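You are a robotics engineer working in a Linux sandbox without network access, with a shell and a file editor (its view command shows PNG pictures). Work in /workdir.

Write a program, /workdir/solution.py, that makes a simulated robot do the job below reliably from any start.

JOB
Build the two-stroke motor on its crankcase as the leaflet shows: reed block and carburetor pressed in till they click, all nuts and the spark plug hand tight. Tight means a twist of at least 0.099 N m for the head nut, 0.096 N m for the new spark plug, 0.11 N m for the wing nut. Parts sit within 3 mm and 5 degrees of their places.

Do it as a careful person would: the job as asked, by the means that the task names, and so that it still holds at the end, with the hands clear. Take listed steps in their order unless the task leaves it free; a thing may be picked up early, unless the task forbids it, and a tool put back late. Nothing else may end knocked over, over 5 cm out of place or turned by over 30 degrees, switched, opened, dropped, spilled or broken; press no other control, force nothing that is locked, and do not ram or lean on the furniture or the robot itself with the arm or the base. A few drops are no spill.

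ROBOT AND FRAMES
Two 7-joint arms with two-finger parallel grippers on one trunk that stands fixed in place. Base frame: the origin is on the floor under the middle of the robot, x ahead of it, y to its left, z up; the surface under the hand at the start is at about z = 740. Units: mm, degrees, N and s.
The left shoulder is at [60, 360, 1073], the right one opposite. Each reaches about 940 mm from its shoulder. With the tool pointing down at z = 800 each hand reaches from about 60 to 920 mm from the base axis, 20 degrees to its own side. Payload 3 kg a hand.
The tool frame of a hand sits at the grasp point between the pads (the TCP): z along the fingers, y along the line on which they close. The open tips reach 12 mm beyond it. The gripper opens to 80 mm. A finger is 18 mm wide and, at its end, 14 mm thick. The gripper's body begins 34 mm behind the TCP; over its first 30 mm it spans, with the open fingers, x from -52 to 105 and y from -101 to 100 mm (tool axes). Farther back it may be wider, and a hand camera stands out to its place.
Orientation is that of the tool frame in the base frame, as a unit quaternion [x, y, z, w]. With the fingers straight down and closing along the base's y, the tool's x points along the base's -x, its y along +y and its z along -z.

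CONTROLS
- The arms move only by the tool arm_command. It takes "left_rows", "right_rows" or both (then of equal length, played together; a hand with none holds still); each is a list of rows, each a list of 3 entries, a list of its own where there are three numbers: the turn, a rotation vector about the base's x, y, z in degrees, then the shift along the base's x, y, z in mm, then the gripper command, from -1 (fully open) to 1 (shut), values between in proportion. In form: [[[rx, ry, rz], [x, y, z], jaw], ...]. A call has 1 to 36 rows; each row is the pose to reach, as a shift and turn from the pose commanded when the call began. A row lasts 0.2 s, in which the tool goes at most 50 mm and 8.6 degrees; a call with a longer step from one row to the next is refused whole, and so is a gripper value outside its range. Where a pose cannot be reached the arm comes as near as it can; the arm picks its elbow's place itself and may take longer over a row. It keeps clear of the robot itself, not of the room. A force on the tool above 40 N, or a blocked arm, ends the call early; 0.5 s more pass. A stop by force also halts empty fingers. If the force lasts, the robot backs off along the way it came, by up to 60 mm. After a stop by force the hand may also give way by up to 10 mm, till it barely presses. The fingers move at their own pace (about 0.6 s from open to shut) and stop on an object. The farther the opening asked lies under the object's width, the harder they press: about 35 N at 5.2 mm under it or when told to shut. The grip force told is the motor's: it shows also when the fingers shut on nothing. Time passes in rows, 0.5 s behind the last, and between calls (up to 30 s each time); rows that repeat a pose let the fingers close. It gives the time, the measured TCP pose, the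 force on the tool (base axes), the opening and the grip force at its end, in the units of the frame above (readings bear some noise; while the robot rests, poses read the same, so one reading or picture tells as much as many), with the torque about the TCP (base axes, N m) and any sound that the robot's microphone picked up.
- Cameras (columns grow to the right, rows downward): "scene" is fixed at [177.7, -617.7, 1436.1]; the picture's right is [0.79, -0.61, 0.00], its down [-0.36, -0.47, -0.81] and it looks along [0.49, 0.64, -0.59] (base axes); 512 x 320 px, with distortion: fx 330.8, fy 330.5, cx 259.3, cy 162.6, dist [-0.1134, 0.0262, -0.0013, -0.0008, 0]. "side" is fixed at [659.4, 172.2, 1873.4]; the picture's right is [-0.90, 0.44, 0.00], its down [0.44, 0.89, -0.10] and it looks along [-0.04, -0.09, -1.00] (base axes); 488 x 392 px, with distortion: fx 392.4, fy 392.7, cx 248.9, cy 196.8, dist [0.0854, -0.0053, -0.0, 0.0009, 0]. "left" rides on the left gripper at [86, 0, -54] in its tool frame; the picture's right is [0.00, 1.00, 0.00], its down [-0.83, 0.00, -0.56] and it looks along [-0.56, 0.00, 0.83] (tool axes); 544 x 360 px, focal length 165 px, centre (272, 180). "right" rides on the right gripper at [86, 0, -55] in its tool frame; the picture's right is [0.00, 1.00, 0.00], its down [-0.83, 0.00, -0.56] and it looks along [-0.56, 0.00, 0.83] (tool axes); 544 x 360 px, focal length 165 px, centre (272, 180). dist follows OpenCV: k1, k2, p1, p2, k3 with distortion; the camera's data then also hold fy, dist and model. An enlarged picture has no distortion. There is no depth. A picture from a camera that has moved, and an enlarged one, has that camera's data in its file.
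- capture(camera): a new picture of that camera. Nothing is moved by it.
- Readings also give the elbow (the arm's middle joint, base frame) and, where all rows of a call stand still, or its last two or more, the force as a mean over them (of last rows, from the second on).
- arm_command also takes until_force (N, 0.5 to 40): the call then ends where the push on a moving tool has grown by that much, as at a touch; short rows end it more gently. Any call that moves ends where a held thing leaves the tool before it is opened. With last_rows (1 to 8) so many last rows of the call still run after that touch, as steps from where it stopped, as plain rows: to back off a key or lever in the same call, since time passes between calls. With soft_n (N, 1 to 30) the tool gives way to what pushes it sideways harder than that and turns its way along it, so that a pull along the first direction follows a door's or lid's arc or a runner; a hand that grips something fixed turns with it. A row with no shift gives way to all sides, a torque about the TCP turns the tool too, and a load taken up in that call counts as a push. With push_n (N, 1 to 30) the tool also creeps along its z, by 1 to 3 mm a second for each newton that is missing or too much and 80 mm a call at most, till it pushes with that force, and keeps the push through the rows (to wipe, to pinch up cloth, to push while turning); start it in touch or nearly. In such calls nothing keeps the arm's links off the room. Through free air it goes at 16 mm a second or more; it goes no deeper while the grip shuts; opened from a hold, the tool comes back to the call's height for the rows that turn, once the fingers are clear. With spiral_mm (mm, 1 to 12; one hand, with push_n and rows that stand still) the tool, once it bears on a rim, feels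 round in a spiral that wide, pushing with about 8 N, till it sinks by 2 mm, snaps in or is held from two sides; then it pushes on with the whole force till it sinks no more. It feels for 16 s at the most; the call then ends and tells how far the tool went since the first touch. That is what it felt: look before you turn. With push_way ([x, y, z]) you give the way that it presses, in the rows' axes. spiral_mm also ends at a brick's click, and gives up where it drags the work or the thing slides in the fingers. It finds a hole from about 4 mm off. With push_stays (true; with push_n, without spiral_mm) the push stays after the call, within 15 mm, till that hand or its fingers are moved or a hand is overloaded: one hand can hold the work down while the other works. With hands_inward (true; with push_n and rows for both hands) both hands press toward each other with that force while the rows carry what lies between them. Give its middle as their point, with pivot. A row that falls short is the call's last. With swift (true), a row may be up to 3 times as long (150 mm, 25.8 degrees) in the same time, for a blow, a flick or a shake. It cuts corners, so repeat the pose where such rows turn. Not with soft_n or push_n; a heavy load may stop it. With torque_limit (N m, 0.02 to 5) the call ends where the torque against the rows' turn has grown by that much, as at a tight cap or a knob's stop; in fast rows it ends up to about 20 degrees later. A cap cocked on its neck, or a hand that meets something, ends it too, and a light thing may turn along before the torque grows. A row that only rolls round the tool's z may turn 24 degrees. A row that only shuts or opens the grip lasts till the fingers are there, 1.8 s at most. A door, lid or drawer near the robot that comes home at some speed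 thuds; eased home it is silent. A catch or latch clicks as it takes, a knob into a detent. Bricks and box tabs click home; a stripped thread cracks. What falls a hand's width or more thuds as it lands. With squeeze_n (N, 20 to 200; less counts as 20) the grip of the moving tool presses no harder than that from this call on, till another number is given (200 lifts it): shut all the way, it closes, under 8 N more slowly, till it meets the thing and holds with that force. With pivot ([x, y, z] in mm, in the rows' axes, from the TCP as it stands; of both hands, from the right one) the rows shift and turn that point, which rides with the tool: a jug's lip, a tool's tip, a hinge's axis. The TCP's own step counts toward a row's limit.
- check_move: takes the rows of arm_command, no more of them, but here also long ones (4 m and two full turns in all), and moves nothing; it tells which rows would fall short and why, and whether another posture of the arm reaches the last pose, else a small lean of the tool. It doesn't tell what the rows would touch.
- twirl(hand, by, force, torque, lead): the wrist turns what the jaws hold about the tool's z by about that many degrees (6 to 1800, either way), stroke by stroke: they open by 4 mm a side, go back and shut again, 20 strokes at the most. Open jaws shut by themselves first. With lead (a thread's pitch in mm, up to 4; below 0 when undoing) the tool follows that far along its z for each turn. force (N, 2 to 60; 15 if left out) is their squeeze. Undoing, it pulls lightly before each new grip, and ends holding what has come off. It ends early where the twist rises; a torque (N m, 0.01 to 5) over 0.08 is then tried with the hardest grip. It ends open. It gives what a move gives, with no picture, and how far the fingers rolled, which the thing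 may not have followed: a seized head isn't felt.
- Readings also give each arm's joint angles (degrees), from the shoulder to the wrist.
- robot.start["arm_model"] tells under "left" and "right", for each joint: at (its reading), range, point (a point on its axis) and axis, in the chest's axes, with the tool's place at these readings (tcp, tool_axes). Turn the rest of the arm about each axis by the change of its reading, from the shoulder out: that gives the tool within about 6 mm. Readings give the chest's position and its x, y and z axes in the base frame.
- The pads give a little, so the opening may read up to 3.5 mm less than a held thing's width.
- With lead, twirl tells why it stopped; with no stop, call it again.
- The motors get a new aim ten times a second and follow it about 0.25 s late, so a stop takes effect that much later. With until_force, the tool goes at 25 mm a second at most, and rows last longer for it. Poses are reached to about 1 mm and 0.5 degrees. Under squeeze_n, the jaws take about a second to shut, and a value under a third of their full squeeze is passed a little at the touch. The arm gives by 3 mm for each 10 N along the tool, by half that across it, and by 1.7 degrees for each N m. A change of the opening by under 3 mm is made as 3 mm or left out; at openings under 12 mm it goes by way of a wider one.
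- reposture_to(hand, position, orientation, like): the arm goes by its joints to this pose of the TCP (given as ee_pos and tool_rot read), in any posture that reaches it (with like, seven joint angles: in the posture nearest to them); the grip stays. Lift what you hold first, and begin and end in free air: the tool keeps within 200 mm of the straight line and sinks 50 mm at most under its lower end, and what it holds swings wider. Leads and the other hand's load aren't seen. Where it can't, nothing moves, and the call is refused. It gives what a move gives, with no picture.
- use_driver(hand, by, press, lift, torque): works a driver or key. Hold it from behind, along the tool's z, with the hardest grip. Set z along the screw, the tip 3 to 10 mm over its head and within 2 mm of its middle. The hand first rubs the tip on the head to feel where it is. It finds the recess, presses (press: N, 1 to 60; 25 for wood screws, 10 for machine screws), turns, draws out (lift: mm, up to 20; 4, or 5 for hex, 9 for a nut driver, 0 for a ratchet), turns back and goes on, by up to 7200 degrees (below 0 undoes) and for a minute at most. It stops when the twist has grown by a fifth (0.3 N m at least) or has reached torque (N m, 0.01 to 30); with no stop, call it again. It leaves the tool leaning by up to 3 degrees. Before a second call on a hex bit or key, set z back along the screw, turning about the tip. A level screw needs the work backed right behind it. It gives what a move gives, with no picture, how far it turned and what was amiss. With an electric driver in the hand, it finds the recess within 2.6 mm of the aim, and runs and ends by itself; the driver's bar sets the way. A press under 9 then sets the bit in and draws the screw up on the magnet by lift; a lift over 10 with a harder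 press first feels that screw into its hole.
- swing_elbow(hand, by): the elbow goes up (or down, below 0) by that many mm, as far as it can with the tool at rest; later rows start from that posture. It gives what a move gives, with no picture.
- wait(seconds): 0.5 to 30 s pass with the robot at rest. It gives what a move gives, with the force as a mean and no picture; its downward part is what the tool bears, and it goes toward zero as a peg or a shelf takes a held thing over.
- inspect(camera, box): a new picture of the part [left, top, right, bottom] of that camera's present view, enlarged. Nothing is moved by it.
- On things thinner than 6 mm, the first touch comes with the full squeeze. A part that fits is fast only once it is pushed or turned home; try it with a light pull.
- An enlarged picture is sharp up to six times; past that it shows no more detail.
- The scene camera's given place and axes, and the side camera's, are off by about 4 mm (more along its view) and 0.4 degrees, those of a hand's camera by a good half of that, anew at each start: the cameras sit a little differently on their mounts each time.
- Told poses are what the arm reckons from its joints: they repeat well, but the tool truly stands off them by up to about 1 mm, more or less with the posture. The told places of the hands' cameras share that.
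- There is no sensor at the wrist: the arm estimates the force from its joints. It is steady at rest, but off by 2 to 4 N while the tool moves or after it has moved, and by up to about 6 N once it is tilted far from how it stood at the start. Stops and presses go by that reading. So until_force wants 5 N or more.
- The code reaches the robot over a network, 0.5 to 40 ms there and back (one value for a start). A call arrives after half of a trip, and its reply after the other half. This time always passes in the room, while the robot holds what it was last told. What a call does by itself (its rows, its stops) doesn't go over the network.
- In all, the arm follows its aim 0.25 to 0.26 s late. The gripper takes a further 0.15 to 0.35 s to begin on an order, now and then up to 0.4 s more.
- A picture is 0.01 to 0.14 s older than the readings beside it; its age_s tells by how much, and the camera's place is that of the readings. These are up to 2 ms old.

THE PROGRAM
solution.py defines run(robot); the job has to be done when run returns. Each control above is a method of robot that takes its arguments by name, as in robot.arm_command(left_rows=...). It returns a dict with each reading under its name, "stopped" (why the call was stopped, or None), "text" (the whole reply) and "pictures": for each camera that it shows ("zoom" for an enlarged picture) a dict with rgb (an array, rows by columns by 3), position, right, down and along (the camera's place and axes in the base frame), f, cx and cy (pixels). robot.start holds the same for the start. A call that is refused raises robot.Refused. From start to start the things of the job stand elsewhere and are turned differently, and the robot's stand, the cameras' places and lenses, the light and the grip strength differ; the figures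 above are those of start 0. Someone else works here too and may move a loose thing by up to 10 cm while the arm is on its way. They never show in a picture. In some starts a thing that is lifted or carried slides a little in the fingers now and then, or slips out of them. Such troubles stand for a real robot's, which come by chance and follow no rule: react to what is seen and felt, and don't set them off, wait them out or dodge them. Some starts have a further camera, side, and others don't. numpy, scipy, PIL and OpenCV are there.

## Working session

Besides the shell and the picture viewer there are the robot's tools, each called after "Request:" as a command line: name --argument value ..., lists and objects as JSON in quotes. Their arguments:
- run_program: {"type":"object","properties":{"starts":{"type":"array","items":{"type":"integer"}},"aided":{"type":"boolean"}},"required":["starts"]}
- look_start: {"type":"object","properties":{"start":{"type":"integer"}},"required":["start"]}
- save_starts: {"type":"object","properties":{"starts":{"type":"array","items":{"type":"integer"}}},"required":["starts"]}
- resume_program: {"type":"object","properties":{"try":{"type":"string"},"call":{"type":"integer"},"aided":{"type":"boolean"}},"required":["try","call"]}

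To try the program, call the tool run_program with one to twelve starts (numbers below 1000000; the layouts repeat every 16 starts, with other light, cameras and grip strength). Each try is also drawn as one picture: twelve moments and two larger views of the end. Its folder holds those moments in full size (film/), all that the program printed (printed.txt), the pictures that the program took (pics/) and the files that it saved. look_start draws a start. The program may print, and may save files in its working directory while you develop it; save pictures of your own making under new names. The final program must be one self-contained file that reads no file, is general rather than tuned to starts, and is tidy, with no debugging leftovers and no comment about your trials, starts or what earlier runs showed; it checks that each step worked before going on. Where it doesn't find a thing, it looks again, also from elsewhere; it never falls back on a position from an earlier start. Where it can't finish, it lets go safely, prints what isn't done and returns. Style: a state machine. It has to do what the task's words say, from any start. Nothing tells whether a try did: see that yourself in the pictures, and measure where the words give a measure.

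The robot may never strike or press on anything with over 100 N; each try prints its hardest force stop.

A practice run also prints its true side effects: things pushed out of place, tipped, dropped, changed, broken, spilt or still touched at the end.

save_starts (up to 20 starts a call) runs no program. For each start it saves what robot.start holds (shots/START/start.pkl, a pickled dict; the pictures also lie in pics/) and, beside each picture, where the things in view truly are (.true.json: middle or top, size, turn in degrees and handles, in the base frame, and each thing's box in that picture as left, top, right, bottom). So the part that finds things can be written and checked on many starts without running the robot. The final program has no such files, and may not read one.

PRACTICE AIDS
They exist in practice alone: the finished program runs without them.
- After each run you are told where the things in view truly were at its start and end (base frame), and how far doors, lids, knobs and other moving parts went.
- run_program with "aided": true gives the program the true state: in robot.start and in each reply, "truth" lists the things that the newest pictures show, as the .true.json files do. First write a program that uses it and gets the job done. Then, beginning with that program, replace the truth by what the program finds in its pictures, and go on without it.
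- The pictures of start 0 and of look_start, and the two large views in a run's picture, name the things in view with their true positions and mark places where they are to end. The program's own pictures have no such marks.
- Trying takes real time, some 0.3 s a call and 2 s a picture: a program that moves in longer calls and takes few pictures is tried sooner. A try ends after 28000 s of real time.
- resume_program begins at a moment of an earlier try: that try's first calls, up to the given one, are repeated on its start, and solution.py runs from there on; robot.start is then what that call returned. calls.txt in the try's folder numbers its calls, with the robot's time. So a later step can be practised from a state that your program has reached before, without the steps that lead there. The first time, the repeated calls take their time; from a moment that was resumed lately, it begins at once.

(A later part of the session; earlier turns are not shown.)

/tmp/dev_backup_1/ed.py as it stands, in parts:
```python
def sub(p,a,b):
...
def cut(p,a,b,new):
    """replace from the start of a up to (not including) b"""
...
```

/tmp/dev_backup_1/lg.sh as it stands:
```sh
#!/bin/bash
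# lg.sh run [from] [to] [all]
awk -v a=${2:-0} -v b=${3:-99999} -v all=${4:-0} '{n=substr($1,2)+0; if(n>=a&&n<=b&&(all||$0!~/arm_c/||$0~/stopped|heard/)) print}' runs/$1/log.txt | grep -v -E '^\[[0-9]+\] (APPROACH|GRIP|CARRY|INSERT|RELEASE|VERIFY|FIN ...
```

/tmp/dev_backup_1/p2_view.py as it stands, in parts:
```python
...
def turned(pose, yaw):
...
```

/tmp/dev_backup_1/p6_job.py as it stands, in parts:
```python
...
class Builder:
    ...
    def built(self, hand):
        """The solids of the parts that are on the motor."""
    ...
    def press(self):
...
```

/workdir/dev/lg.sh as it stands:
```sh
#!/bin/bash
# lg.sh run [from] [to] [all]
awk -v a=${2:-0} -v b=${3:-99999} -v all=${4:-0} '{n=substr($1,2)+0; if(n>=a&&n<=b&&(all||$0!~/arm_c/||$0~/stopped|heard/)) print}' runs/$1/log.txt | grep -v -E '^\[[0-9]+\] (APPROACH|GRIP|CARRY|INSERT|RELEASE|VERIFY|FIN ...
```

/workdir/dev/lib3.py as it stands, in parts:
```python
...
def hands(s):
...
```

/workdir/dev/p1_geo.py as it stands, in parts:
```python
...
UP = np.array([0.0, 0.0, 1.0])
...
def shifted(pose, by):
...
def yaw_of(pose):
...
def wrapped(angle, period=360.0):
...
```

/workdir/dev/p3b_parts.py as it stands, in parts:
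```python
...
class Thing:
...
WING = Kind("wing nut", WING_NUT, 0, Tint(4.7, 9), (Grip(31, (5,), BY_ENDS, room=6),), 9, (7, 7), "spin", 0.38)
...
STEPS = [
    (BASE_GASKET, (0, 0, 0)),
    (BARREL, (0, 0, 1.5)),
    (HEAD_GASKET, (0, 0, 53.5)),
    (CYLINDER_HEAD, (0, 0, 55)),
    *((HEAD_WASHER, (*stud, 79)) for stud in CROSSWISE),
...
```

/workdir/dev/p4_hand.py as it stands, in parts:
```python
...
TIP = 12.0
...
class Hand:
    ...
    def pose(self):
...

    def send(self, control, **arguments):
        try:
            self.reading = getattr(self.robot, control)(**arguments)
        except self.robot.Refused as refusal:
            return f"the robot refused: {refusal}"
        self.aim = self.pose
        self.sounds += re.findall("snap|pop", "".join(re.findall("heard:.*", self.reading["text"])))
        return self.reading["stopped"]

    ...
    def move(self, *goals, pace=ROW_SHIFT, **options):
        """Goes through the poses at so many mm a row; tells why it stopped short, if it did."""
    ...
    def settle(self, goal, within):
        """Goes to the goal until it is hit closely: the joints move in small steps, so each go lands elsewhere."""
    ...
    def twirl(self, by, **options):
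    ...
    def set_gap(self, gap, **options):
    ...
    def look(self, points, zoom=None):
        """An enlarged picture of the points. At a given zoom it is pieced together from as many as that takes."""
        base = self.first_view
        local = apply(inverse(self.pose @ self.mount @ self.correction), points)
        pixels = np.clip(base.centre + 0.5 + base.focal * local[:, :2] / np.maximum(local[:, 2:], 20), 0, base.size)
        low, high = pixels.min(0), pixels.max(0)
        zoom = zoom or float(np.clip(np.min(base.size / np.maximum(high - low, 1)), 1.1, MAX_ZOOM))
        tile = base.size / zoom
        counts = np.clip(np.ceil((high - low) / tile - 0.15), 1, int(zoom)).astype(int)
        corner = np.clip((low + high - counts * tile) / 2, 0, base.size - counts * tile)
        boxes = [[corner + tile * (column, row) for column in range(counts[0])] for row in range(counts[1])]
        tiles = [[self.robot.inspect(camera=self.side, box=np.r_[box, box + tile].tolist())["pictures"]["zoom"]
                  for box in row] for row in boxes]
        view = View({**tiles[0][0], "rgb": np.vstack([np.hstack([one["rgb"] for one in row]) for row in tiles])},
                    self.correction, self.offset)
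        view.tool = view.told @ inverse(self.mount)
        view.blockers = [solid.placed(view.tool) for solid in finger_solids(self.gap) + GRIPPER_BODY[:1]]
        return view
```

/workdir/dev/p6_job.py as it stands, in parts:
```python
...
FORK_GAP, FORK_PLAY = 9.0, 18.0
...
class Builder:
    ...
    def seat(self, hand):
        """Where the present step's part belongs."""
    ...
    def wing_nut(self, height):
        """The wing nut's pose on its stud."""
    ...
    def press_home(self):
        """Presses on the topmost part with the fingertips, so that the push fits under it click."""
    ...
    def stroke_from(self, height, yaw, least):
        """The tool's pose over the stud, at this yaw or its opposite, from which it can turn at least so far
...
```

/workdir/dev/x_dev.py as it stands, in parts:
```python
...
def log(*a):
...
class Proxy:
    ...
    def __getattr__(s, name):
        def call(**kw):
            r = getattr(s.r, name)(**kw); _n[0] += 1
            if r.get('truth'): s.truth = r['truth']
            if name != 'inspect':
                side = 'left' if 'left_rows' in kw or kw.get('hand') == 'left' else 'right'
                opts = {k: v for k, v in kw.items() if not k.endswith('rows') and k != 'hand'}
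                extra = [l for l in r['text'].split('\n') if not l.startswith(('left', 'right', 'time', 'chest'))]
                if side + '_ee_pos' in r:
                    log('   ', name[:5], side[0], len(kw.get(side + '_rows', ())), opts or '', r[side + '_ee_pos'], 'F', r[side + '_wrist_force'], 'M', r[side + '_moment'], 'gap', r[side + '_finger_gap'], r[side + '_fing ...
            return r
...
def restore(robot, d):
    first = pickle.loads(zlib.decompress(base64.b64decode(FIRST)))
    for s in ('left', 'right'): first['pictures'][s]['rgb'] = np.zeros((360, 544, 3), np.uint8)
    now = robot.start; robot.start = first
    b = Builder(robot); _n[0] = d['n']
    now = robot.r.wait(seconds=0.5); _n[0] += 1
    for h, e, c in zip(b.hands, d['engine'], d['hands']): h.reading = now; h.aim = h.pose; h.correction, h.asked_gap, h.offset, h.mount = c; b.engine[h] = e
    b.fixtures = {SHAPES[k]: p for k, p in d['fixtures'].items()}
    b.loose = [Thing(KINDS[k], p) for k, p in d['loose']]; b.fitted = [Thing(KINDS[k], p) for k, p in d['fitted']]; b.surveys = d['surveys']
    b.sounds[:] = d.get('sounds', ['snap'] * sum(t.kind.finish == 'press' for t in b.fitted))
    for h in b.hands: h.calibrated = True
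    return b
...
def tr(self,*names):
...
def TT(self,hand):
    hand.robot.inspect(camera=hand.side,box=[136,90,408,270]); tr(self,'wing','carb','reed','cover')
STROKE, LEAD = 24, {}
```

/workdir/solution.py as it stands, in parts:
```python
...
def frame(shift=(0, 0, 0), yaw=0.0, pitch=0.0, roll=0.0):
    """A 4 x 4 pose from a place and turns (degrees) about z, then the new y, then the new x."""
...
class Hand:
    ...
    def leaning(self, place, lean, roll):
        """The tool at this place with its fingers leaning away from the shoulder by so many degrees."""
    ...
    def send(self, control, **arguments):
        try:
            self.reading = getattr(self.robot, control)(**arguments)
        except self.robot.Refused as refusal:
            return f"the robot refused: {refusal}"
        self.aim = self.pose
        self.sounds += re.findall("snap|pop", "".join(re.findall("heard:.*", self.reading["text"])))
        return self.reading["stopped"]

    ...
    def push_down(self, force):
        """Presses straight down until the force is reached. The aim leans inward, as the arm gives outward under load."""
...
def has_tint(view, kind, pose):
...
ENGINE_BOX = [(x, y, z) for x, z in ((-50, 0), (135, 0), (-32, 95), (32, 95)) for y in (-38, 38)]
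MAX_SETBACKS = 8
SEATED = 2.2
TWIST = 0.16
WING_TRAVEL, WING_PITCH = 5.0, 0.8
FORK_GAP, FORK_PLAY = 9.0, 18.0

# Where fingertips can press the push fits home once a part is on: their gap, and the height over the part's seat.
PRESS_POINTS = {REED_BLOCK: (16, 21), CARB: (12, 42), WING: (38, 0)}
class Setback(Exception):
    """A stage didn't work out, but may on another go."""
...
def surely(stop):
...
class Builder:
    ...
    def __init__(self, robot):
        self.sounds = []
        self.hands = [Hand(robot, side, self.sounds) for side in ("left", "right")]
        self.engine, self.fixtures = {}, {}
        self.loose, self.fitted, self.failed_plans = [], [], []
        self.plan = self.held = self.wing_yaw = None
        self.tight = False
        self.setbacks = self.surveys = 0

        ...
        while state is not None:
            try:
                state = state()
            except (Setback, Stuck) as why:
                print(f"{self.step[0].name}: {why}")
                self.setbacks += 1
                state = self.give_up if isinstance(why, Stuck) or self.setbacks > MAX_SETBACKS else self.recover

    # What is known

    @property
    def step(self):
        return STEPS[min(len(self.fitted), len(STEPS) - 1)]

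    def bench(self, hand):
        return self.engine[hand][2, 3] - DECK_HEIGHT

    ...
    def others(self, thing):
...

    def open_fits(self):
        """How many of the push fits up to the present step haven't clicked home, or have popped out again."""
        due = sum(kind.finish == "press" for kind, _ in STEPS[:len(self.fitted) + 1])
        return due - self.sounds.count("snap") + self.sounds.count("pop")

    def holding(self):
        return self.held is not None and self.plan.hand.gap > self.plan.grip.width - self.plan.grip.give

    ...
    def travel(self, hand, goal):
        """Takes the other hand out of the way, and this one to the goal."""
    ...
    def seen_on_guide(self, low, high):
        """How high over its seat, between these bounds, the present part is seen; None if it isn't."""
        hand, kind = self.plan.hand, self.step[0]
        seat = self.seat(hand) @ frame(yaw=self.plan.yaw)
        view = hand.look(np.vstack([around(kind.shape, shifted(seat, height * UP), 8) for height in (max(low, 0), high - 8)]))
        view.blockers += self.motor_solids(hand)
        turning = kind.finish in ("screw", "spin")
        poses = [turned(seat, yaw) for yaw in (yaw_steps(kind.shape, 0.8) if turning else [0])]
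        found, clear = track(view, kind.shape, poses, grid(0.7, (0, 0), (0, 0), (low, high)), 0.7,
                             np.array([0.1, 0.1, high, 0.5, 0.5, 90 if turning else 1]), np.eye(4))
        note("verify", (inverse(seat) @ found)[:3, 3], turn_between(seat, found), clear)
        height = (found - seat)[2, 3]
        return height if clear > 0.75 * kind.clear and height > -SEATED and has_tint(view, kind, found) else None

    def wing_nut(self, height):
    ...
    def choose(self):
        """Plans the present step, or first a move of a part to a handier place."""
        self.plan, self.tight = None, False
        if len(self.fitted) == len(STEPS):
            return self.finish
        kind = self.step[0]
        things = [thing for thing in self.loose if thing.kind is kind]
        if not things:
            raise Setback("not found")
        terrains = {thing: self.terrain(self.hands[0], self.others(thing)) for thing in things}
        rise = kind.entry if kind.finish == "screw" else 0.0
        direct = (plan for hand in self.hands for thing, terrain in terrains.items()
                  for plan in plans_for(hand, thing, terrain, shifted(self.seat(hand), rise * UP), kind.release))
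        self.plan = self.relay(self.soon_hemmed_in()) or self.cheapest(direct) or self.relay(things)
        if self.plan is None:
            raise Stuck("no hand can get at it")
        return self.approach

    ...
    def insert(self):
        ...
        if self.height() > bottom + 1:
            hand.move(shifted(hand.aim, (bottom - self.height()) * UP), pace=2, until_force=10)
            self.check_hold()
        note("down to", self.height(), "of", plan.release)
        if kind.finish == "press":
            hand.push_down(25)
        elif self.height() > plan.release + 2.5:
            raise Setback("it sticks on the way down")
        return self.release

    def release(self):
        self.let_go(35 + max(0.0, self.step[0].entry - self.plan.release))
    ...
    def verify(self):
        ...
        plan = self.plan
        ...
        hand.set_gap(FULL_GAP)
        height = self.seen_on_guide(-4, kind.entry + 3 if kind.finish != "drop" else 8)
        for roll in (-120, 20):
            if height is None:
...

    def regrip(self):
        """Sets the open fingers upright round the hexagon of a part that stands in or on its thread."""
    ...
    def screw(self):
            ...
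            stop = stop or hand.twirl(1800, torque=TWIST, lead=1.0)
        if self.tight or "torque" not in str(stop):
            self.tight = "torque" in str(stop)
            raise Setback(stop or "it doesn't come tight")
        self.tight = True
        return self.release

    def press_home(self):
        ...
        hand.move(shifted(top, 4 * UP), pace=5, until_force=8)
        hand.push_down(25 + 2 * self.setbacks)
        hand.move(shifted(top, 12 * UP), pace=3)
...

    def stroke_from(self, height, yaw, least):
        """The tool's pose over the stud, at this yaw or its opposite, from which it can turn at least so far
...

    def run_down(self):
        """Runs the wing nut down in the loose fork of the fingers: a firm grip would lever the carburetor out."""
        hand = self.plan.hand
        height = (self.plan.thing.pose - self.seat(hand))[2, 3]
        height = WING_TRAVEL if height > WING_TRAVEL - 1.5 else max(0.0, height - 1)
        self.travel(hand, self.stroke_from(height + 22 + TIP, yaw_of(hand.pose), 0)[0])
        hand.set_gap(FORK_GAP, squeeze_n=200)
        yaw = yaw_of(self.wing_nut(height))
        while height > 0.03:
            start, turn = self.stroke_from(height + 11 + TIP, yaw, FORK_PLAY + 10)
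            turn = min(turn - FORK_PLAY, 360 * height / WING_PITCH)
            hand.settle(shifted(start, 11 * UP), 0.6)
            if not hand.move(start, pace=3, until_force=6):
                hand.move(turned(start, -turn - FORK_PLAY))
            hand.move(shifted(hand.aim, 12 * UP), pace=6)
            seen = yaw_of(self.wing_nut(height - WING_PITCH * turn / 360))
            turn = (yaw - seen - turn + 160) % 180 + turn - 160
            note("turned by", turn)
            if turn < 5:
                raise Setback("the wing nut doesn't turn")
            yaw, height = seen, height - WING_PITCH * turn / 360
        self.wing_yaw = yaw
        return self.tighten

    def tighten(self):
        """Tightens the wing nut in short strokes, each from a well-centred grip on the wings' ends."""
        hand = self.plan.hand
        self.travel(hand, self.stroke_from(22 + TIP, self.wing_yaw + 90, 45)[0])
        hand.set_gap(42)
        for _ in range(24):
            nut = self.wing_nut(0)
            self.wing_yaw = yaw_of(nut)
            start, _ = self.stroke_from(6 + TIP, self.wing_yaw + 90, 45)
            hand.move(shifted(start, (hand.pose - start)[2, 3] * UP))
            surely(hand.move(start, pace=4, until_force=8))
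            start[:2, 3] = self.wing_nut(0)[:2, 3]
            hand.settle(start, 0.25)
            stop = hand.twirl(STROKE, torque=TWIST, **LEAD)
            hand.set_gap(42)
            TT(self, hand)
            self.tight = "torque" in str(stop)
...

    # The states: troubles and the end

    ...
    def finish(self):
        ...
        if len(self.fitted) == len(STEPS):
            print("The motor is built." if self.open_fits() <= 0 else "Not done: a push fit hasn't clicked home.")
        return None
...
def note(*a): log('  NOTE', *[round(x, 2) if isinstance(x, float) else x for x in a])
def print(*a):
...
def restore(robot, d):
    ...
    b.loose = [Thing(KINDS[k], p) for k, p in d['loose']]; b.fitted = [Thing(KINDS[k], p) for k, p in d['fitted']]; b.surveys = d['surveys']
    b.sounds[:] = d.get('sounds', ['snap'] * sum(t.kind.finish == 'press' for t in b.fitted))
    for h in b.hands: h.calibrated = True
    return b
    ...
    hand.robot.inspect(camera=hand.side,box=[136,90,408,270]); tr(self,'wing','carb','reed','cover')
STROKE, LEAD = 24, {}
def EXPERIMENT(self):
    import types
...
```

View /tmp/a.png

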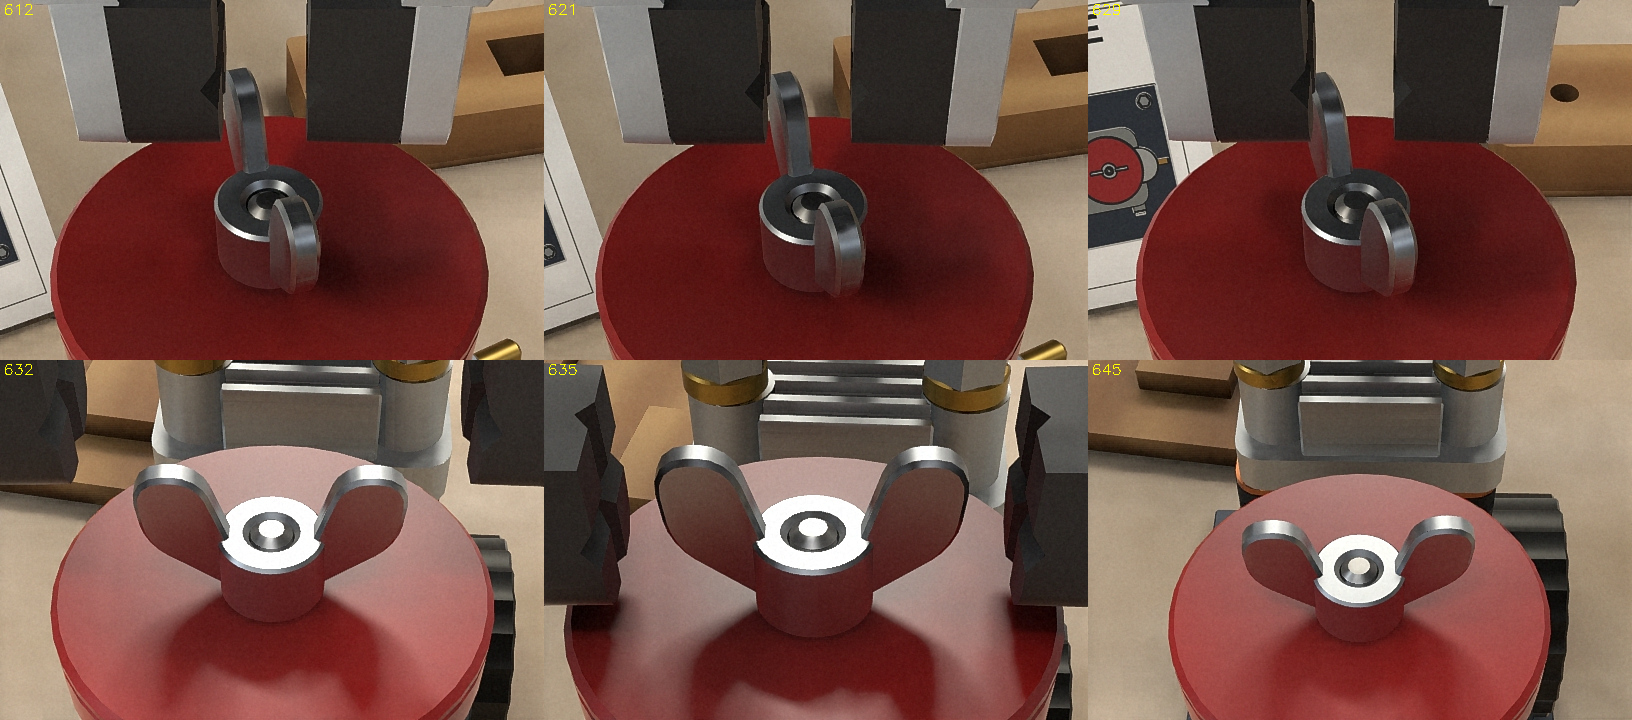

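```bash
cd /workdir; cat > dev/e1.py <<'EOF'
def EXPERIMENT(self):
    import types
    hand=self.hands[1]; self.plan=types.SimpleNamespace(hand=hand); hand.set_gap(42)
    def go(by,**kw):
        hand.move(shifted(hand.pose,(self.seat(hand)[2,3]+22+TIP-hand.pose[2,3])*UP))
        hand.set_gap(42)
        nut=self.wing_nut(0)
        start,_=self.stroke_from(6+TIP,yaw_of(nut)+90,45)
        hand.move(shifted(start,(hand.pose-start)[2,3]*UP))
        hand.move(start,pace=4,until_force=8)
        start[:2,3]=self.wing_nut(0)[:2,3]
        hand.settle(start,0.25)
        hand.twirl(by,**kw); hand.set_gap(42); TT(self,hand)
    hand.move(shifted(hand.pose,(self.seat(hand)[2,3]+22+TIP-hand.pose[2,3])*UP))
    hand.set_gap(FORK_GAP,squeeze_n=200)
    def fork(turn):
        yaw=yaw_of(self.wing_nut(0))
        start,room=self.stroke_from(11+TIP,yaw,10 if turn<0 else turn+FORK_PLAY-5)
        hand.settle(shifted(start,11*UP),0.6)
        if not hand.move(start,pace=3,until_force=6):
            hand.move(turned(start,-turn-math.copysign(FORK_PLAY,turn)))
        hand.move(shifted(hand.aim,12*UP),pace=6)
        seen=yaw_of(self.wing_nut(0)); got=wrapped(yaw-seen-turn,180)+turn
        log('FORK',turn,round(got,1),round(seen,1)); return got,seen
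    got,seen=fork(-100)
    for i in range(14):
        want=(seen+2)%180
        got,seen=fork(want)
        if got<want-3.5:
            go(24,torque=0.16)
            for t in (0.05,0.11,0.18,0.35): go(-12,torque=t)
            for i in range(5): go(24,torque=0.16)
            return None
        got,seen=fork(-60-8*i)
    return None
EOF
python dev/build.py dev 99 runs/039_start0/state_645.pkl dev/e1.py
```

```text
1832 lines
```

Request:
resume_program --try "039_start0" --call 645 --aided true

```text
start 0: the program ran to its end; ended at 1998 s after 236 calls; force stops 0; side effects: none; picture: runs/041_start0/film.png
truly, at the start (base frame, mm): base gasket middle [676.0, 365.0, 761.0], turned -98.0 degrees; finned cylinder middle [785.0, 240.0, 766.0], turned -101.0 degrees; head gasket middle [659.0, 246.0, 761.0], turned -98.0 degrees; cylinder head middle [776.0, 393.0, 754.0], turned -99.0 degrees; head washer middle [607.0, 390.0, 760.0], turned -98.0 degrees; head washer middle [599.0, 340.0, 760.0], turned -98.0 degrees; head washer middle [592.0, 291.0, 760.0], turned -98.0 degrees; head washer middle [585.0, 241.0, 760.0], turned -98.0 degrees; filter dish middle [754.0, -153.0, 745.0], turned -104.0 degrees; pleated filter middle [804.0, -238.0, 754.0], turned -108.0 degrees; filter cover middle [721.0, -350.0, 745.0], turned -101.0 degrees; head nut middle [603.0, -137.0, 746.0], turned -53.0 degrees; head nut middle [674.0, -187.0, 746.0], turned -42.0 degrees; head nut middle [648.0, -97.0, 746.0], turned -31.0 degrees; head nut middle [614.0, -288.0, 746.0], turned -33.0 degrees; new spark plug middle [929.0, -164.0, 789.0], turned -106.0 degrees
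truly, at the end (base frame, mm): base gasket middle [735.0, 80.0, 821.0], turned -90.0 degrees; finned cylinder middle [735.0, 88.0, 848.0], turned -90.0 degrees; head gasket middle [735.0, 80.0, 874.0], turned -90.0 degrees; cylinder head middle [735.0, 80.0, 889.0], turned -90.0 degrees; head washer middle [715.0, 53.0, 901.0], turned 22.0 degrees; head washer middle [715.0, 108.0, 901.0], turned -24.0 degrees; head washer middle [755.0, 54.0, 901.0], turned -39.0 degrees; filter dish middle [736.0, -21.0, 889.0], turned -137.0 degrees; pleated filter middle [736.0, -22.0, 900.0], turned -97.0 degrees; filter cover middle [735.0, -22.0, 912.0], turned -47.0 degrees; head nut middle [755.0, 53.0, 909.0], turned -38.0 degrees; head nut middle [755.0, 107.0, 909.0], turned -2.0 degrees; head nut middle [715.0, 107.0, 909.0], turned 33.0 degrees; head nut middle [715.0, 53.0, 909.0], turned -90.0 degrees; new spark plug middle [735.0, 80.0, 926.0], turned -135.0 degrees; reed block middle [735.0, -22.0, 821.0], turned 90.0 degrees
```

```bash
cd /workdir; grep -E "twirl|FORK|PRINT|heard|stopped" runs/041_start0/log.txt | sed -E "s/\('filter cover'[^)]*\)//g; s/ +/ /g" | cut -c1-290; grep TRUTH runs/041_start0/log.txt | tail -1
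```

```text
[656] FORK -100 -103.1 88.7
[662] arm_c r 2 [735.0, -21.8, 951.1] F [0.9, -1.4, 0.8] M [-0.08, 0.13, 0.11] gap 8.0 0.1 t 1729.0 stopped in row 2 (right hand): the held thing left the tool; the commanded pose is now the measured one
[663] FORK 90.70658203351145 92.4 -3.7
[670] FORK -60 -62.4 58.8
[677] FORK 60.75252720403781 62.5 -3.9
[684] FORK -68 -70.5 66.6
[691] arm_c r 2 [735.2, -22.7, 950.9] F [0.9, -1.2, 0.0] M [-0.11, 0.16, -0.16] gap 8.0 0.0 t 1759.8 heard: pop stopped in row 2 (right hand): the held thing left the tool; the commanded pose is now the measured one
[692] FORK 68.63683931187276 70.7 -4.1
[699] FORK -76 -79.2 -90.7
[705] arm_c r 2 [735.9, -21.9, 949.9] F [-0.7, -1.2, 0.4] M [-0.07, 0.06, 0.04] gap 8.0 0.1 t 1775.1 stopped in row 2 (right hand): the held thing left the tool; the commanded pose is now the measured one
[706] FORK 91.2640418005659 93.0 -3.9
[713] FORK -84 -87.4 83.4
[719] arm_c r 2 [734.7, -21.2, 944.3] F [-1.4, -0.8, -2.4] M [-0.21, -0.14, 0.07] gap 8.6 2.6 t 1790.1 stopped in row 2 (right hand): the held thing left the tool; the commanded pose is now the measured one
[720] FORK 85.39873589960459 86.1 -2.7
[727] FORK -92 -95.1 -87.7
[733] arm_c r 2 [735.4, -22.1, 951.2] F [-0.2, -1.8, 0.3] M [0.1, 0.04, 0.04] gap 8.0 0.1 t 1806.2 heard: pop stopped in row 2 (right hand): the held thing left the tool; the commanded pose is now the measured one
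[734] FORK 94.30240037937689 82.3 9.9
[745] twirl r 0 {'by': 24, 'force': 15, 'torque': 0.16} [734.9, -21.1, 934.1] F [0.2, -1.8, 0.5] M [0.05, 0.01, 0.02] gap 47.0 0.1 t 1823.7 heard: snap fingers rolled: 24.0 strokes: 1
[759] twirl r 0 {'by': -12, 'force': 15, 'torque': 0.05} [734.7, -21.7, 934.1] F [-0.5, -1.1, 1.1] M [-0.06, 0.11, 0.07] gap 47.0 0.1 t 1845.4 fingers rolled: -1.0 strokes: 2 stopped: the twist at the wrist rose to the torque asked for
[772] twirl r 0 {'by': -12, 'force': 15, 'torque': 0.11} [735.5, -21.6, 933.8] F [-0.2, -0.2, 0.5] M [-0.21, 0.17, 0.02] gap 46.1 0.0 t 1860.3 fingers rolled: -12.0 strokes: 1
[787] twirl r 0 {'by': -12, 'force': 15, 'torque': 0.18} [734.8, -21.7, 934.1] F [-0.1, -0.7, -0.2] M [-0.13, 0.17, -0.09] gap 46.1 0.1 t 1876.7 fingers rolled: -12.0 strokes: 1
[800] twirl r 0 {'by': -12, 'force': 15, 'torque': 0.35} [735.3, -20.9, 933.9] F [-1.7, -1.4, 1.3] M [-0.14, -0.01, 0.09] gap 30.1 17.5 t 1889.0 heard: pop fingers rolled: -12.0 strokes: 1 stopped: it has come off its thread and is still held
[801] arm_c r 1 [735.3, -20.6, 934.1] F [-0.9, -0.7, 0.9] M [-0.07, -0.2, 0.07] gap 42.2 0.1 t 1890.1 heard: snap
[823] twirl r 0 {'by': 24, 'force': 15, 'torque': 0.16} [735.3, -21.2, 933.7] F [0.2, -1.6, 1.3] M [0.02, 0.26, -0.07] gap 47.0 0.0 t 1912.0 fingers rolled: 24.0 strokes: 1
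[836] twirl r 0 {'by': 24, 'force': 15, 'torque': 0.16} [734.8, -21.8, 933.8] F [-0.1, -1.5, 0.4] M [-0.07, 0.27, -0.06] gap 47.0 0.0 t 1927.7 fingers rolled: 24.0 strokes: 1
[849] twirl r 0 {'by': 24, 'force': 15, 'torque': 0.16} [735.3, -21.5, 934.4] F [0.5, -0.1, 0.1] M [-0.25, 0.05, 0.04] gap 47.0 0.0 t 1950.7 fingers rolled: 14.0 strokes: 2 stopped: the twist at the wrist rose to the torque asked for
[863] twirl r 0 {'by': 24, 'force': 15, 'torque': 0.16} [734.5, -21.5, 934.2] F [0.1, -1.3, 0.3] M [-0.05, 0.29, -0.14] gap 47.0 0.0 t 1973.0 fingers rolled: 1.0 strokes: 2 stopped: the twist at the wrist rose to the torque asked for
[879] twirl r 0 {'by': 24, 'force': 15, 'torque': 0.16} [734.6, -21.8, 933.9] F [-0.7, -1.5, 0.6] M [-0.04, -0.05, 0.06] gap 46.1 0.0 t 1996.7 fingers rolled: 1.0 strokes: 2 stopped: the twist at the wrist rose to the torque asked for
[881] TRUTH ('filter cover', [735.0, -22.0, 912.0], -47.0, 0, [907.0, 917.0]) ('reed block', [735.0, -22.0, 821.0], 90.0, 0, [800.0, 841.0]) ('small carburetor', [735.0, -36.0, 879.0], -91.0, 0, [831.0, 927.0])
```

```bash
cd /workdir; cat > dev/e1.py <<'EOF'
def EXPERIMENT(self):
    import types
    hand=self.hands[1]; self.plan=types.SimpleNamespace(hand=hand,thing=Thing(WING,self.seat(hand))); hand.set_gap(42)
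    hand.move(shifted(hand.pose,40*UP))
    for i in range(3):
        self.press_home(); TT(self,self.plan.hand)
    return None
EOF
python dev/build.py dev 99 runs/039_start0/state_645.pkl dev/e1.py; tail -1 runs/041_start0/calls.txt
```

```text
1804 lines
881 1998.0 s inspect
```

Request:
resume_program --try "041_start0" --call 881 --aided true

```text
start 0: the program ran to its end; ended at 2048 s after 25 calls; force stops 0; side effects: none; picture: runs/042_start0/film.png
truly, at the start (base frame, mm): base gasket middle [676.0, 365.0, 761.0], turned -98.0 degrees; finned cylinder middle [785.0, 240.0, 766.0], turned -101.0 degrees; head gasket middle [659.0, 246.0, 761.0], turned -98.0 degrees; cylinder head middle [776.0, 393.0, 754.0], turned -99.0 degrees; head washer middle [607.0, 390.0, 760.0], turned -98.0 degrees; head washer middle [599.0, 340.0, 760.0], turned -98.0 degrees; head washer middle [592.0, 291.0, 760.0], turned -98.0 degrees; head washer middle [585.0, 241.0, 760.0], turned -98.0 degrees; filter dish middle [754.0, -153.0, 745.0], turned -104.0 degrees; pleated filter middle [804.0, -238.0, 754.0], turned -108.0 degrees; filter cover middle [721.0, -350.0, 745.0], turned -101.0 degrees; head nut middle [603.0, -137.0, 746.0], turned -53.0 degrees; head nut middle [674.0, -187.0, 746.0], turned -42.0 degrees; head nut middle [648.0, -97.0, 746.0], turned -31.0 degrees; head nut middle [614.0, -288.0, 746.0], turned -33.0 degrees; new spark plug middle [929.0, -164.0, 789.0], turned -106.0 degrees
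truly, at the end (base frame, mm): finned cylinder middle [735.0, 88.0, 848.0], turned -90.0 degrees; cylinder head middle [735.0, 80.0, 889.0], turned -90.0 degrees; head washer middle [755.0, 54.0, 901.0], turned -39.0 degrees; filter dish middle [736.0, -21.0, 889.0], turned -137.0 degrees; pleated filter middle [736.0, -22.0, 900.0], turned -97.0 degrees; filter cover middle [735.0, -22.0, 912.0], turned -46.0 degrees; head nut middle [755.0, 53.0, 909.0], turned -38.0 degrees; head nut middle [755.0, 107.0, 909.0], turned -2.0 degrees; head nut middle [715.0, 107.0, 909.0], turned 33.0 degrees; head nut middle [715.0, 53.0, 909.0], turned -90.0 degrees; new spark plug middle [735.0, 80.0, 926.0], turned -135.0 degrees; reed block middle [735.0, -22.0, 821.0], turned 90.0 degrees; small carburetor middle [735.0, -36.0, 879.0], turned -91.0 degrees; wing nut middle [735.0, -22.0, 926.0], turned 104.0 degrees; parts block middle [907.0, -239.0, 753.0], turned -106.0 degrees; motor leaflet middle [994.0, 182.0, 873.0], turned -92.0 degrees
```

```bash
cd /workdir; W=330 dev/lg.sh 042_start0 0 9999 1
```

```text
[647] arm_c r 1 [734.5, -21.8, 933.9] F [-0.6, -1.6, 0.7] M [-0.03, -0.05, 0.05] gap 41.9 0.0 t 1999.8 
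[648] arm_c r 1 [734.3, -22.0, 974.2] F [-0.9, -1.7, 1.4] M [-0.04, -0.04, 0.02] gap 41.9 0.0 t 2000.7 
[648] PRESS_HOME 19
[649] arm_c r 16 [391.0, -329.5, 1113.8] F [-0.7, -1.1, -0.3] M [-0.27, -0.02, 0.11] gap 41.9 0.1 t 2005.6 
[650] arm_c l 16 [734.6, -22.0, 983.7] F [-0.4, -1.1, 0.7] M [-0.05, -0.23, -0.18] gap 80.0 0.0 t 2009.7 
[651] arm_c l 1 [734.6, -21.9, 983.8] F [-0.5, -1.0, 0.9] M [-0.05, -0.23, -0.18] gap 37.8 0.1 t 2011.4 
[652] arm_c l 11 {'until_force': 8} [734.5, -22.3, 932.7] F [0.3, -1.5, 0.6] M [0.17, 0.02, -0.14] gap 37.8 0.1 t 2014.1 
[653] arm_c l 31 {'until_force': 25} [734.5, -21.2, 929.2] F [0.9, -0.5, 3.0] M [0.06, -0.03, -0.13] gap 37.8 1.1 t 2020.2 heard: pop stopped in row 28 (left hand): the force on the tool changed by as much as was asked; the commanded pose now lies on the row's line, as far along as the tool got
[654] arm_c l 4 [733.3, -21.4, 941.0] F [-0.7, -1.9, -0.3] M [0.15, -0.11, -0.15] gap 37.8 0.0 t 2021.6 heard: snap
[655] arm_c l 1 [734.1, -21.1, 983.9] F [-0.9, -1.2, -0.6] M [-0.02, -0.13, -0.01] gap 37.8 0.1 t 2022.3 
[656] TRUTH ('filter cover', [735.0, -22.0, 912.0], -46.0, 0, [907.0, 917.0]) ('reed block', [735.0, -22.0, 821.0], 90.0, 0, [800.0, 841.0]) ('small carburetor', [735.0, -36.0, 879.0], -91.0, 0, [831.0, 927.0]) ('wing nut', [735.0, -22.0, 926.0], 104.0, 0, [917.0, 935.0])
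[656] PRESS_HOME 19
[657] arm_c l 3 [733.8, -21.3, 983.8] F [-1.2, -1.0, 0.1] M [-0.02, -0.16, -0.06] gap 37.8 0.1 t 2023.8 
[658] arm_c l 1 [733.8, -21.3, 983.9] F [-1.2, -1.0, 0.1] M [-0.01, -0.17, -0.05] gap 37.8 0.1 t 2024.5 
[659] arm_c l 11 {'until_force': 8} [733.7, -22.2, 932.7] F [-1.1, -1.3, 1.3] M [0.11, -0.14, -0.04] gap 37.8 0.0 t 2027.3 
[660] arm_c l 31 {'until_force': np.int64(25)} [733.8, -22.5, 929.4] F [-0.1, -0.8, 4.5] M [0.07, -0.06, -0.14] gap 37.8 0.8 t 2033.1 stopped in row 26 (left hand): the force on the tool changed by as much as was asked; the commanded pose now lies on the row's line, as far along as the tool got
[661] arm_c l 4 [733.7, -22.2, 940.1] F [-1.2, -1.2, 0.1] M [0.11, -0.12, 0.03] gap 37.8 0.0 t 2034.5 
[662] arm_c l 1 [734.2, -22.0, 983.9] F [-1.5, -2.1, 0.0] M [0.25, -0.27, -0.04] gap 37.8 0.1 t 2035.2 
[663] TRUTH ('filter cover', [735.0, -22.0, 912.0], -46.0, 0, [907.0, 917.0]) ('reed block', [735.0, -22.0, 821.0], 90.0, 0, [800.0, 841.0]) ('small carburetor', [735.0, -36.0, 879.0], -91.0, 0, [831.0, 927.0]) ('wing nut', [735.0, -22.0, 926.0], 104.0, 0, [917.0, 935.0])
[663] PRESS_HOME 19
[664] arm_c l 3 [733.9, -22.2, 983.7] F [-1.7, -1.9, 0.5] M [0.22, -0.27, -0.09] gap 37.8 0.1 t 2036.6 
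[665] arm_c l 1 [733.9, -22.2, 983.8] F [-1.7, -1.9, 0.5] M [0.23, -0.27, -0.07] gap 37.8 0.0 t 2037.4 
[666] arm_c l 11 {'until_force': 8} [733.7, -22.2, 932.8] F [-1.4, -0.1, 1.0] M [0.05, -0.1, -0.12] gap 37.8 0.0 t 2040.1 
[667] arm_c l 31 {'until_force': np.int64(25)} [733.5, -22.0, 929.5] F [0.1, 0.5, 3.4] M [0.13, -0.1, -0.1] gap 37.4 0.1 t 2045.9 stopped in row 26 (left hand): the force on the tool changed by as much as was asked; the commanded pose now lies on the row's line, as far along as the tool got
[668] arm_c l 4 [733.5, -23.1, 940.3] F [-0.6, -1.2, -0.3] M [0.1, -0.18, -0.08] gap 37.8 0.1 t 2047.2 
[669] arm_c l 1 [734.3, -22.7, 983.7] F [-0.1, -0.3, 1.3] M [0.04, -0.01, -0.04] gap 37.8 0.1 t 2048.2 
[670] TRUTH ('filter cover', [735.0, -22.0, 912.0], -46.0, 0, [907.0, 917.0]) ('reed block', [735.0, -22.0, 821.0], 90.0, 0, [800.0, 841.0]) ('small carburetor', [735.0, -36.0, 879.0], -91.0, 0, [831.0, 927.0]) ('wing nut', [735.0, -22.0, 926.0], 104.0, 0, [917.0, 935.0])
[670] END 65
```

```bash
cd /workdir; grep -ho "heard: [a-z, ]*" runs/*/log.txt | sed -E 's/ (stop|fingers).*//' | sort | uniq -c; cat dev/ed.py
cat > /tmp/e.py <<'EOF'
exec(open('/workdir/dev/ed.py').read())
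J='p6_job'
sub('p4_hand','''        self.sounds += re.findall("snap|pop", "".join(re.findall("heard:.*", self.reading["text"])))''',
 '''        self.sounds.update(re.findall("snap|pop", "".join(re.findall("heard:.*", self.reading["text"]))))''')
sub(J,'''MAX_SETBACKS = 8
''','''MAX_SETBACKS, MAX_STAGES, MAX_PRESSES = 8, 90, 3
''')
sub(J,'''WING_TRAVEL, WING_PITCH = 5.0, 0.8
FORK_GAP, FORK_PLAY = 9.0, 18.0
''','''WING_TRAVEL, WING_PITCH, WING_STROKE = 5.0, 0.8, 24.0
FORK_GAP, FORK_PLAY, FORK_STOP = 9.0, 18.0, 0.1
''')
sub(J,'''        self.sounds = []
''','''        self.sounds = set()
''')
cut(J,'''        self.plan = self.held = self.wing_yaw = None''','''    # What is known''','''        self.plan = self.held = None
        self.tight, self.thread_left = False, WING_TRAVEL
        self.stages = self.setbacks = self.presses = self.surveys = 0

    def run(self):
        state = self.find_crankcase
        while state is not None:
            self.stages += 1
            try:
                state = state()
            except (Setback, Stuck) as why:
                print(f"{self.step[0].name}: {why}")
                self.setbacks += 1
                state = self.give_up if isinstance(why, Stuck) or self.setbacks > MAX_SETBACKS else self.recover
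            if self.stages == MAX_STAGES:
                state = self.give_up

''')
cut(J,'''    def open_fits(self):''','''    def holding(self):''','')
sub(J,'''        """How high over its seat, between these bounds, the present part is seen; None if it isn't."""''',
 '''        """The pose in which the present part is seen between these heights over its seat; None if it isn't."""''')
sub(J,'''        height = (found - seat)[2, 3]
        return height if clear > 0.75 * kind.clear and height > -SEATED and has_tint(view, kind, found) else None
''','''        there = clear > 0.75 * kind.clear and (found - seat)[2, 3] > -SEATED and has_tint(view, kind, found)
        return found if there else None
''')
sub(J,'''        self.plan, self.tight = None, False
''','''        self.plan, self.tight, self.thread_left = None, False, WING_TRAVEL
        self.sounds.discard("snap")
''')
cut(J,'''        height = self.seen_on_guide(-4, kind.entry + 3 if''','''    def regrip(self):''','''        pose = self.seen_on_guide(-4, kind.entry + 3 if kind.finish != "drop" else 8)
        for roll in (-120, 20):
            if pose is None:
                self.travel(hand, hand.leaning(self.seat(hand)[:3, 3] + (kind.entry + 60) * UP, 0, roll))
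                pose = self.seen_on_guide(-4, kind.entry + 3)
        if pose is None:
            self.loose, self.plan = self.others(plan.thing), None
            raise Setback("it isn't on the motor")
        plan.thing.pose = pose
        seated = (pose - self.seat(hand))[2, 3] < SEATED
        unclicked = "pop" in self.sounds or kind.finish == "press" and not (seated and "snap" in self.sounds)
        if kind in PRESS_POINTS and unclicked and self.presses < MAX_PRESSES:
            return self.press_home
        self.presses = 0
        if kind.finish == "screw" and not (self.tight and seated):
            return self.regrip
        if kind.finish == "spin" and not self.tight:
            return self.run_down
        if not seated:
            self.plan = None
            raise Setback("it isn't down on its seat")
        self.loose.remove(plan.thing)
        self.fitted.append(Thing(kind, frame(self.step[1], plan.yaw)))
        self.stages, self.setbacks, self.failed_plans = 0, 0, []
        return self.choose

''')
cut(J,'''        if self.tight or "torque" not in str(stop):''','''        return self.release

    def press_home''','''        self.tight = "torque" in str(stop)
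        if not self.tight:
            raise Setback(stop or "it doesn't come tight")
''')
cut(J,'''        hand.push_down(25 + 2 * self.setbacks)''','''    def stroke_from''','''        self.sounds.discard("pop")
        hand.push_down(25 + 3 * self.presses)
        self.presses += 1
        hand.move(shifted(top, 12 * UP), pace=3)
        hand.move(shifted(top, 55 * UP))
        return self.verify

''')
cut(J,'''    def run_down(self):''','''    # The states: troubles''','''    def run_down(self):
        """Runs the wing nut nearly down in the loose fork of the fingers: a firm grip would lever the carburetor out."""
        hand, nut = self.plan.hand, self.plan.thing
        self.thread_left = max(self.thread_left, (nut.pose - self.seat(hand))[2, 3] - 1.5)
        if self.thread_left < FORK_STOP + 0.05:
            return self.tighten
        self.travel(hand, self.stroke_from(self.thread_left + 22 + TIP, yaw_of(hand.pose), 0)[0])
        hand.set_gap(FORK_GAP, squeeze_n=200)
        nut.pose = self.wing_nut(self.thread_left)
        while self.thread_left > FORK_STOP + 0.05:
            start, room = self.stroke_from(self.thread_left + 11 + TIP, yaw_of(nut.pose), FORK_PLAY + 10)
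            turn = min(room - FORK_PLAY, 360 * (self.thread_left - FORK_STOP) / WING_PITCH)
            hand.settle(shifted(start, 11 * UP), 0.6)
            surely(hand.move(start, pace=3, until_force=6))
            hand.move(turned(start, -turn - FORK_PLAY))
            hand.move(shifted(hand.aim, 12 * UP), pace=6)
            before, nut.pose = nut.pose, self.wing_nut(self.thread_left - WING_PITCH * turn / 360)
            lag = (turn - yaw_of(before) + yaw_of(nut.pose) + 20) % 180 - 20
            note("turned by", turn - lag, "lag", lag)
            self.thread_left -= WING_PITCH * (turn - lag) / 360
            if lag > 15:
                break
        return self.tighten

    def tighten(self):
        """Tightens the wing nut in short strokes, each from a well-centred grip on the wings' ends."""
        hand, nut = self.plan.hand, self.plan.thing
        self.travel(hand, self.stroke_from(max(0, self.thread_left) + 22 + TIP, yaw_of(nut.pose) + 90, 45)[0])
        hand.set_gap(42)
        for _ in range(10):
            height = max(0, self.thread_left)
            start, _ = self.stroke_from(height + 6 + TIP, yaw_of(self.wing_nut(height)) + 90, 45)
            hand.move(shifted(start, (hand.pose - start)[2, 3] * UP))
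            surely(hand.move(start, pace=4, until_force=8))
            start[:2, 3] = self.wing_nut(height)[:2, 3]
            hand.settle(start, 0.25)
            self.tight = "torque" in str(hand.twirl(WING_STROKE, torque=TWIST))
            self.thread_left -= WING_PITCH * WING_STROKE / 360
            hand.set_gap(42)
            TT(self, hand)
            if self.tight or "pop" in self.sounds:
                break
        surely(hand.move(shifted(hand.pose, 40 * UP)))
        return self.verify

''')
sub(J,'''            print("The motor is built." if self.open_fits() <= 0 else "Not done: a push fit hasn't clicked home.")''',
 '''            print("Not sure: a push fit popped at the last press." if "pop" in self.sounds else "The motor is built.")''')
sub('x_dev','''    b.sounds[:] = d.get('sounds', ['snap'] * sum(t.kind.finish == 'press' for t in b.fitted))
''','')
sub('x_dev','''STROKE, LEAD = 24, {}
''','')
EOF
python /tmp/e.py; python dev/build.py dev; grep -n "open_fits\|wing_yaw" solution.py
```

```text
     30 heard: pop
      3 heard: pop, pop
     40 heard: snap
      1 heard: snap, snap
      2 heard: thud
def sub(p,a,b):
    p='/workdir/dev/'+p+'.py'; s=open(p).read(); assert s.count(a)==1,(p,a,s.count(a)); open(p,'w').write(s.replace(a,b))
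def cut(p,a,b,new):
    """replace from the start of a up to (not including) b"""
    p='/workdir/dev/'+p+'.py'; s=open(p).read(); assert s.count(a)==1,(p,a,s.count(a)); i=s.index(a); j=s.index(b,i+1) if b else len(s); open(p,'w').write(s[:i]+new+s[j:])
1795 lines
```

```bash
cd /workdir; cat > /tmp/e.py <<'EOF'
exec(open('/workdir/dev/ed.py').read())
J='p6_job'
sub('p4_hand','''    def send(self, control, **arguments):
        try:
            self.reading = getattr(self.robot, control)(**arguments)
''','''    def call(self, control, **arguments):
        reply = getattr(self.robot, control)(**arguments)
        self.sounds += re.findall("snap|pop", "".join(re.findall("heard:.*", reply["text"])))
        return reply

    def send(self, control, **arguments):
        try:
            self.reading = self.call(control, **arguments)
''')
sub('p4_hand','''        self.sounds.update(re.findall("snap|pop", "".join(re.findall("heard:.*", self.reading["text"]))))
''','')
sub('p4_hand','''self.robot.inspect(camera=self.side, box=''','''self.call("inspect", camera=self.side, box=''')
sub(J,'''        self.sounds = set()
''','''        self.sounds = []
''')
sub(J,'''    def holding(self):''','''    def open_fits(self):
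        """How many of the push fits up to the present step haven't clicked home, or have popped out again."""
        due = sum(kind.finish == "press" for kind, _ in STEPS[:len(self.fitted) + 1])
        return due - self.sounds.count("snap") + self.sounds.count("pop")

    def holding(self):''')
sub(J,'''        self.sounds.discard("snap")
''','')
sub(J,'''        unclicked = "pop" in self.sounds or kind.finish == "press" and not (seated and "snap" in self.sounds)
''','''        unclicked = self.open_fits() > 0 or kind.finish == "press" and not seated
''')
sub(J,'''        self.sounds.discard("pop")
''','')
sub(J,'''            if self.tight or "pop" in self.sounds:''','''            if self.tight or self.open_fits() > max(0, open_before):''')
sub(J,'''        hand.set_gap(42)
        for _ in range(10):''','''        hand.set_gap(42)
        open_before = self.open_fits()
        for _ in range(10):''')
sub(J,'''            print("Not sure: a push fit popped at the last press." if "pop" in self.sounds else "The motor is built.")''',
 '''            print("The motor is built." if self.open_fits() <= 0 else "Not done: a push fit hasn't clicked home.")''')
sub('x_dev','''    for h in b.hands: h.calibrated''','''    b.sounds[:] = d.get('sounds', ['snap'] * sum(t.kind.finish == 'press' for t in b.fitted))
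    for h in b.hands: h.calibrated''')
sub('x_dev','''            if name != 'inspect':''','''            if name == 'inspect' and 'heard' in r['text']: log('    inspect', re.findall('heard:.*', r['text']))
            if name != 'inspect':''')
sub('x_dev','''    hand.robot.inspect(camera=hand.side,box=[136,90,408,270]); tr(''','''    tr(''')
EOF
python /tmp/e.py; python dev/build.py dev
```

```text
1805 lines
```

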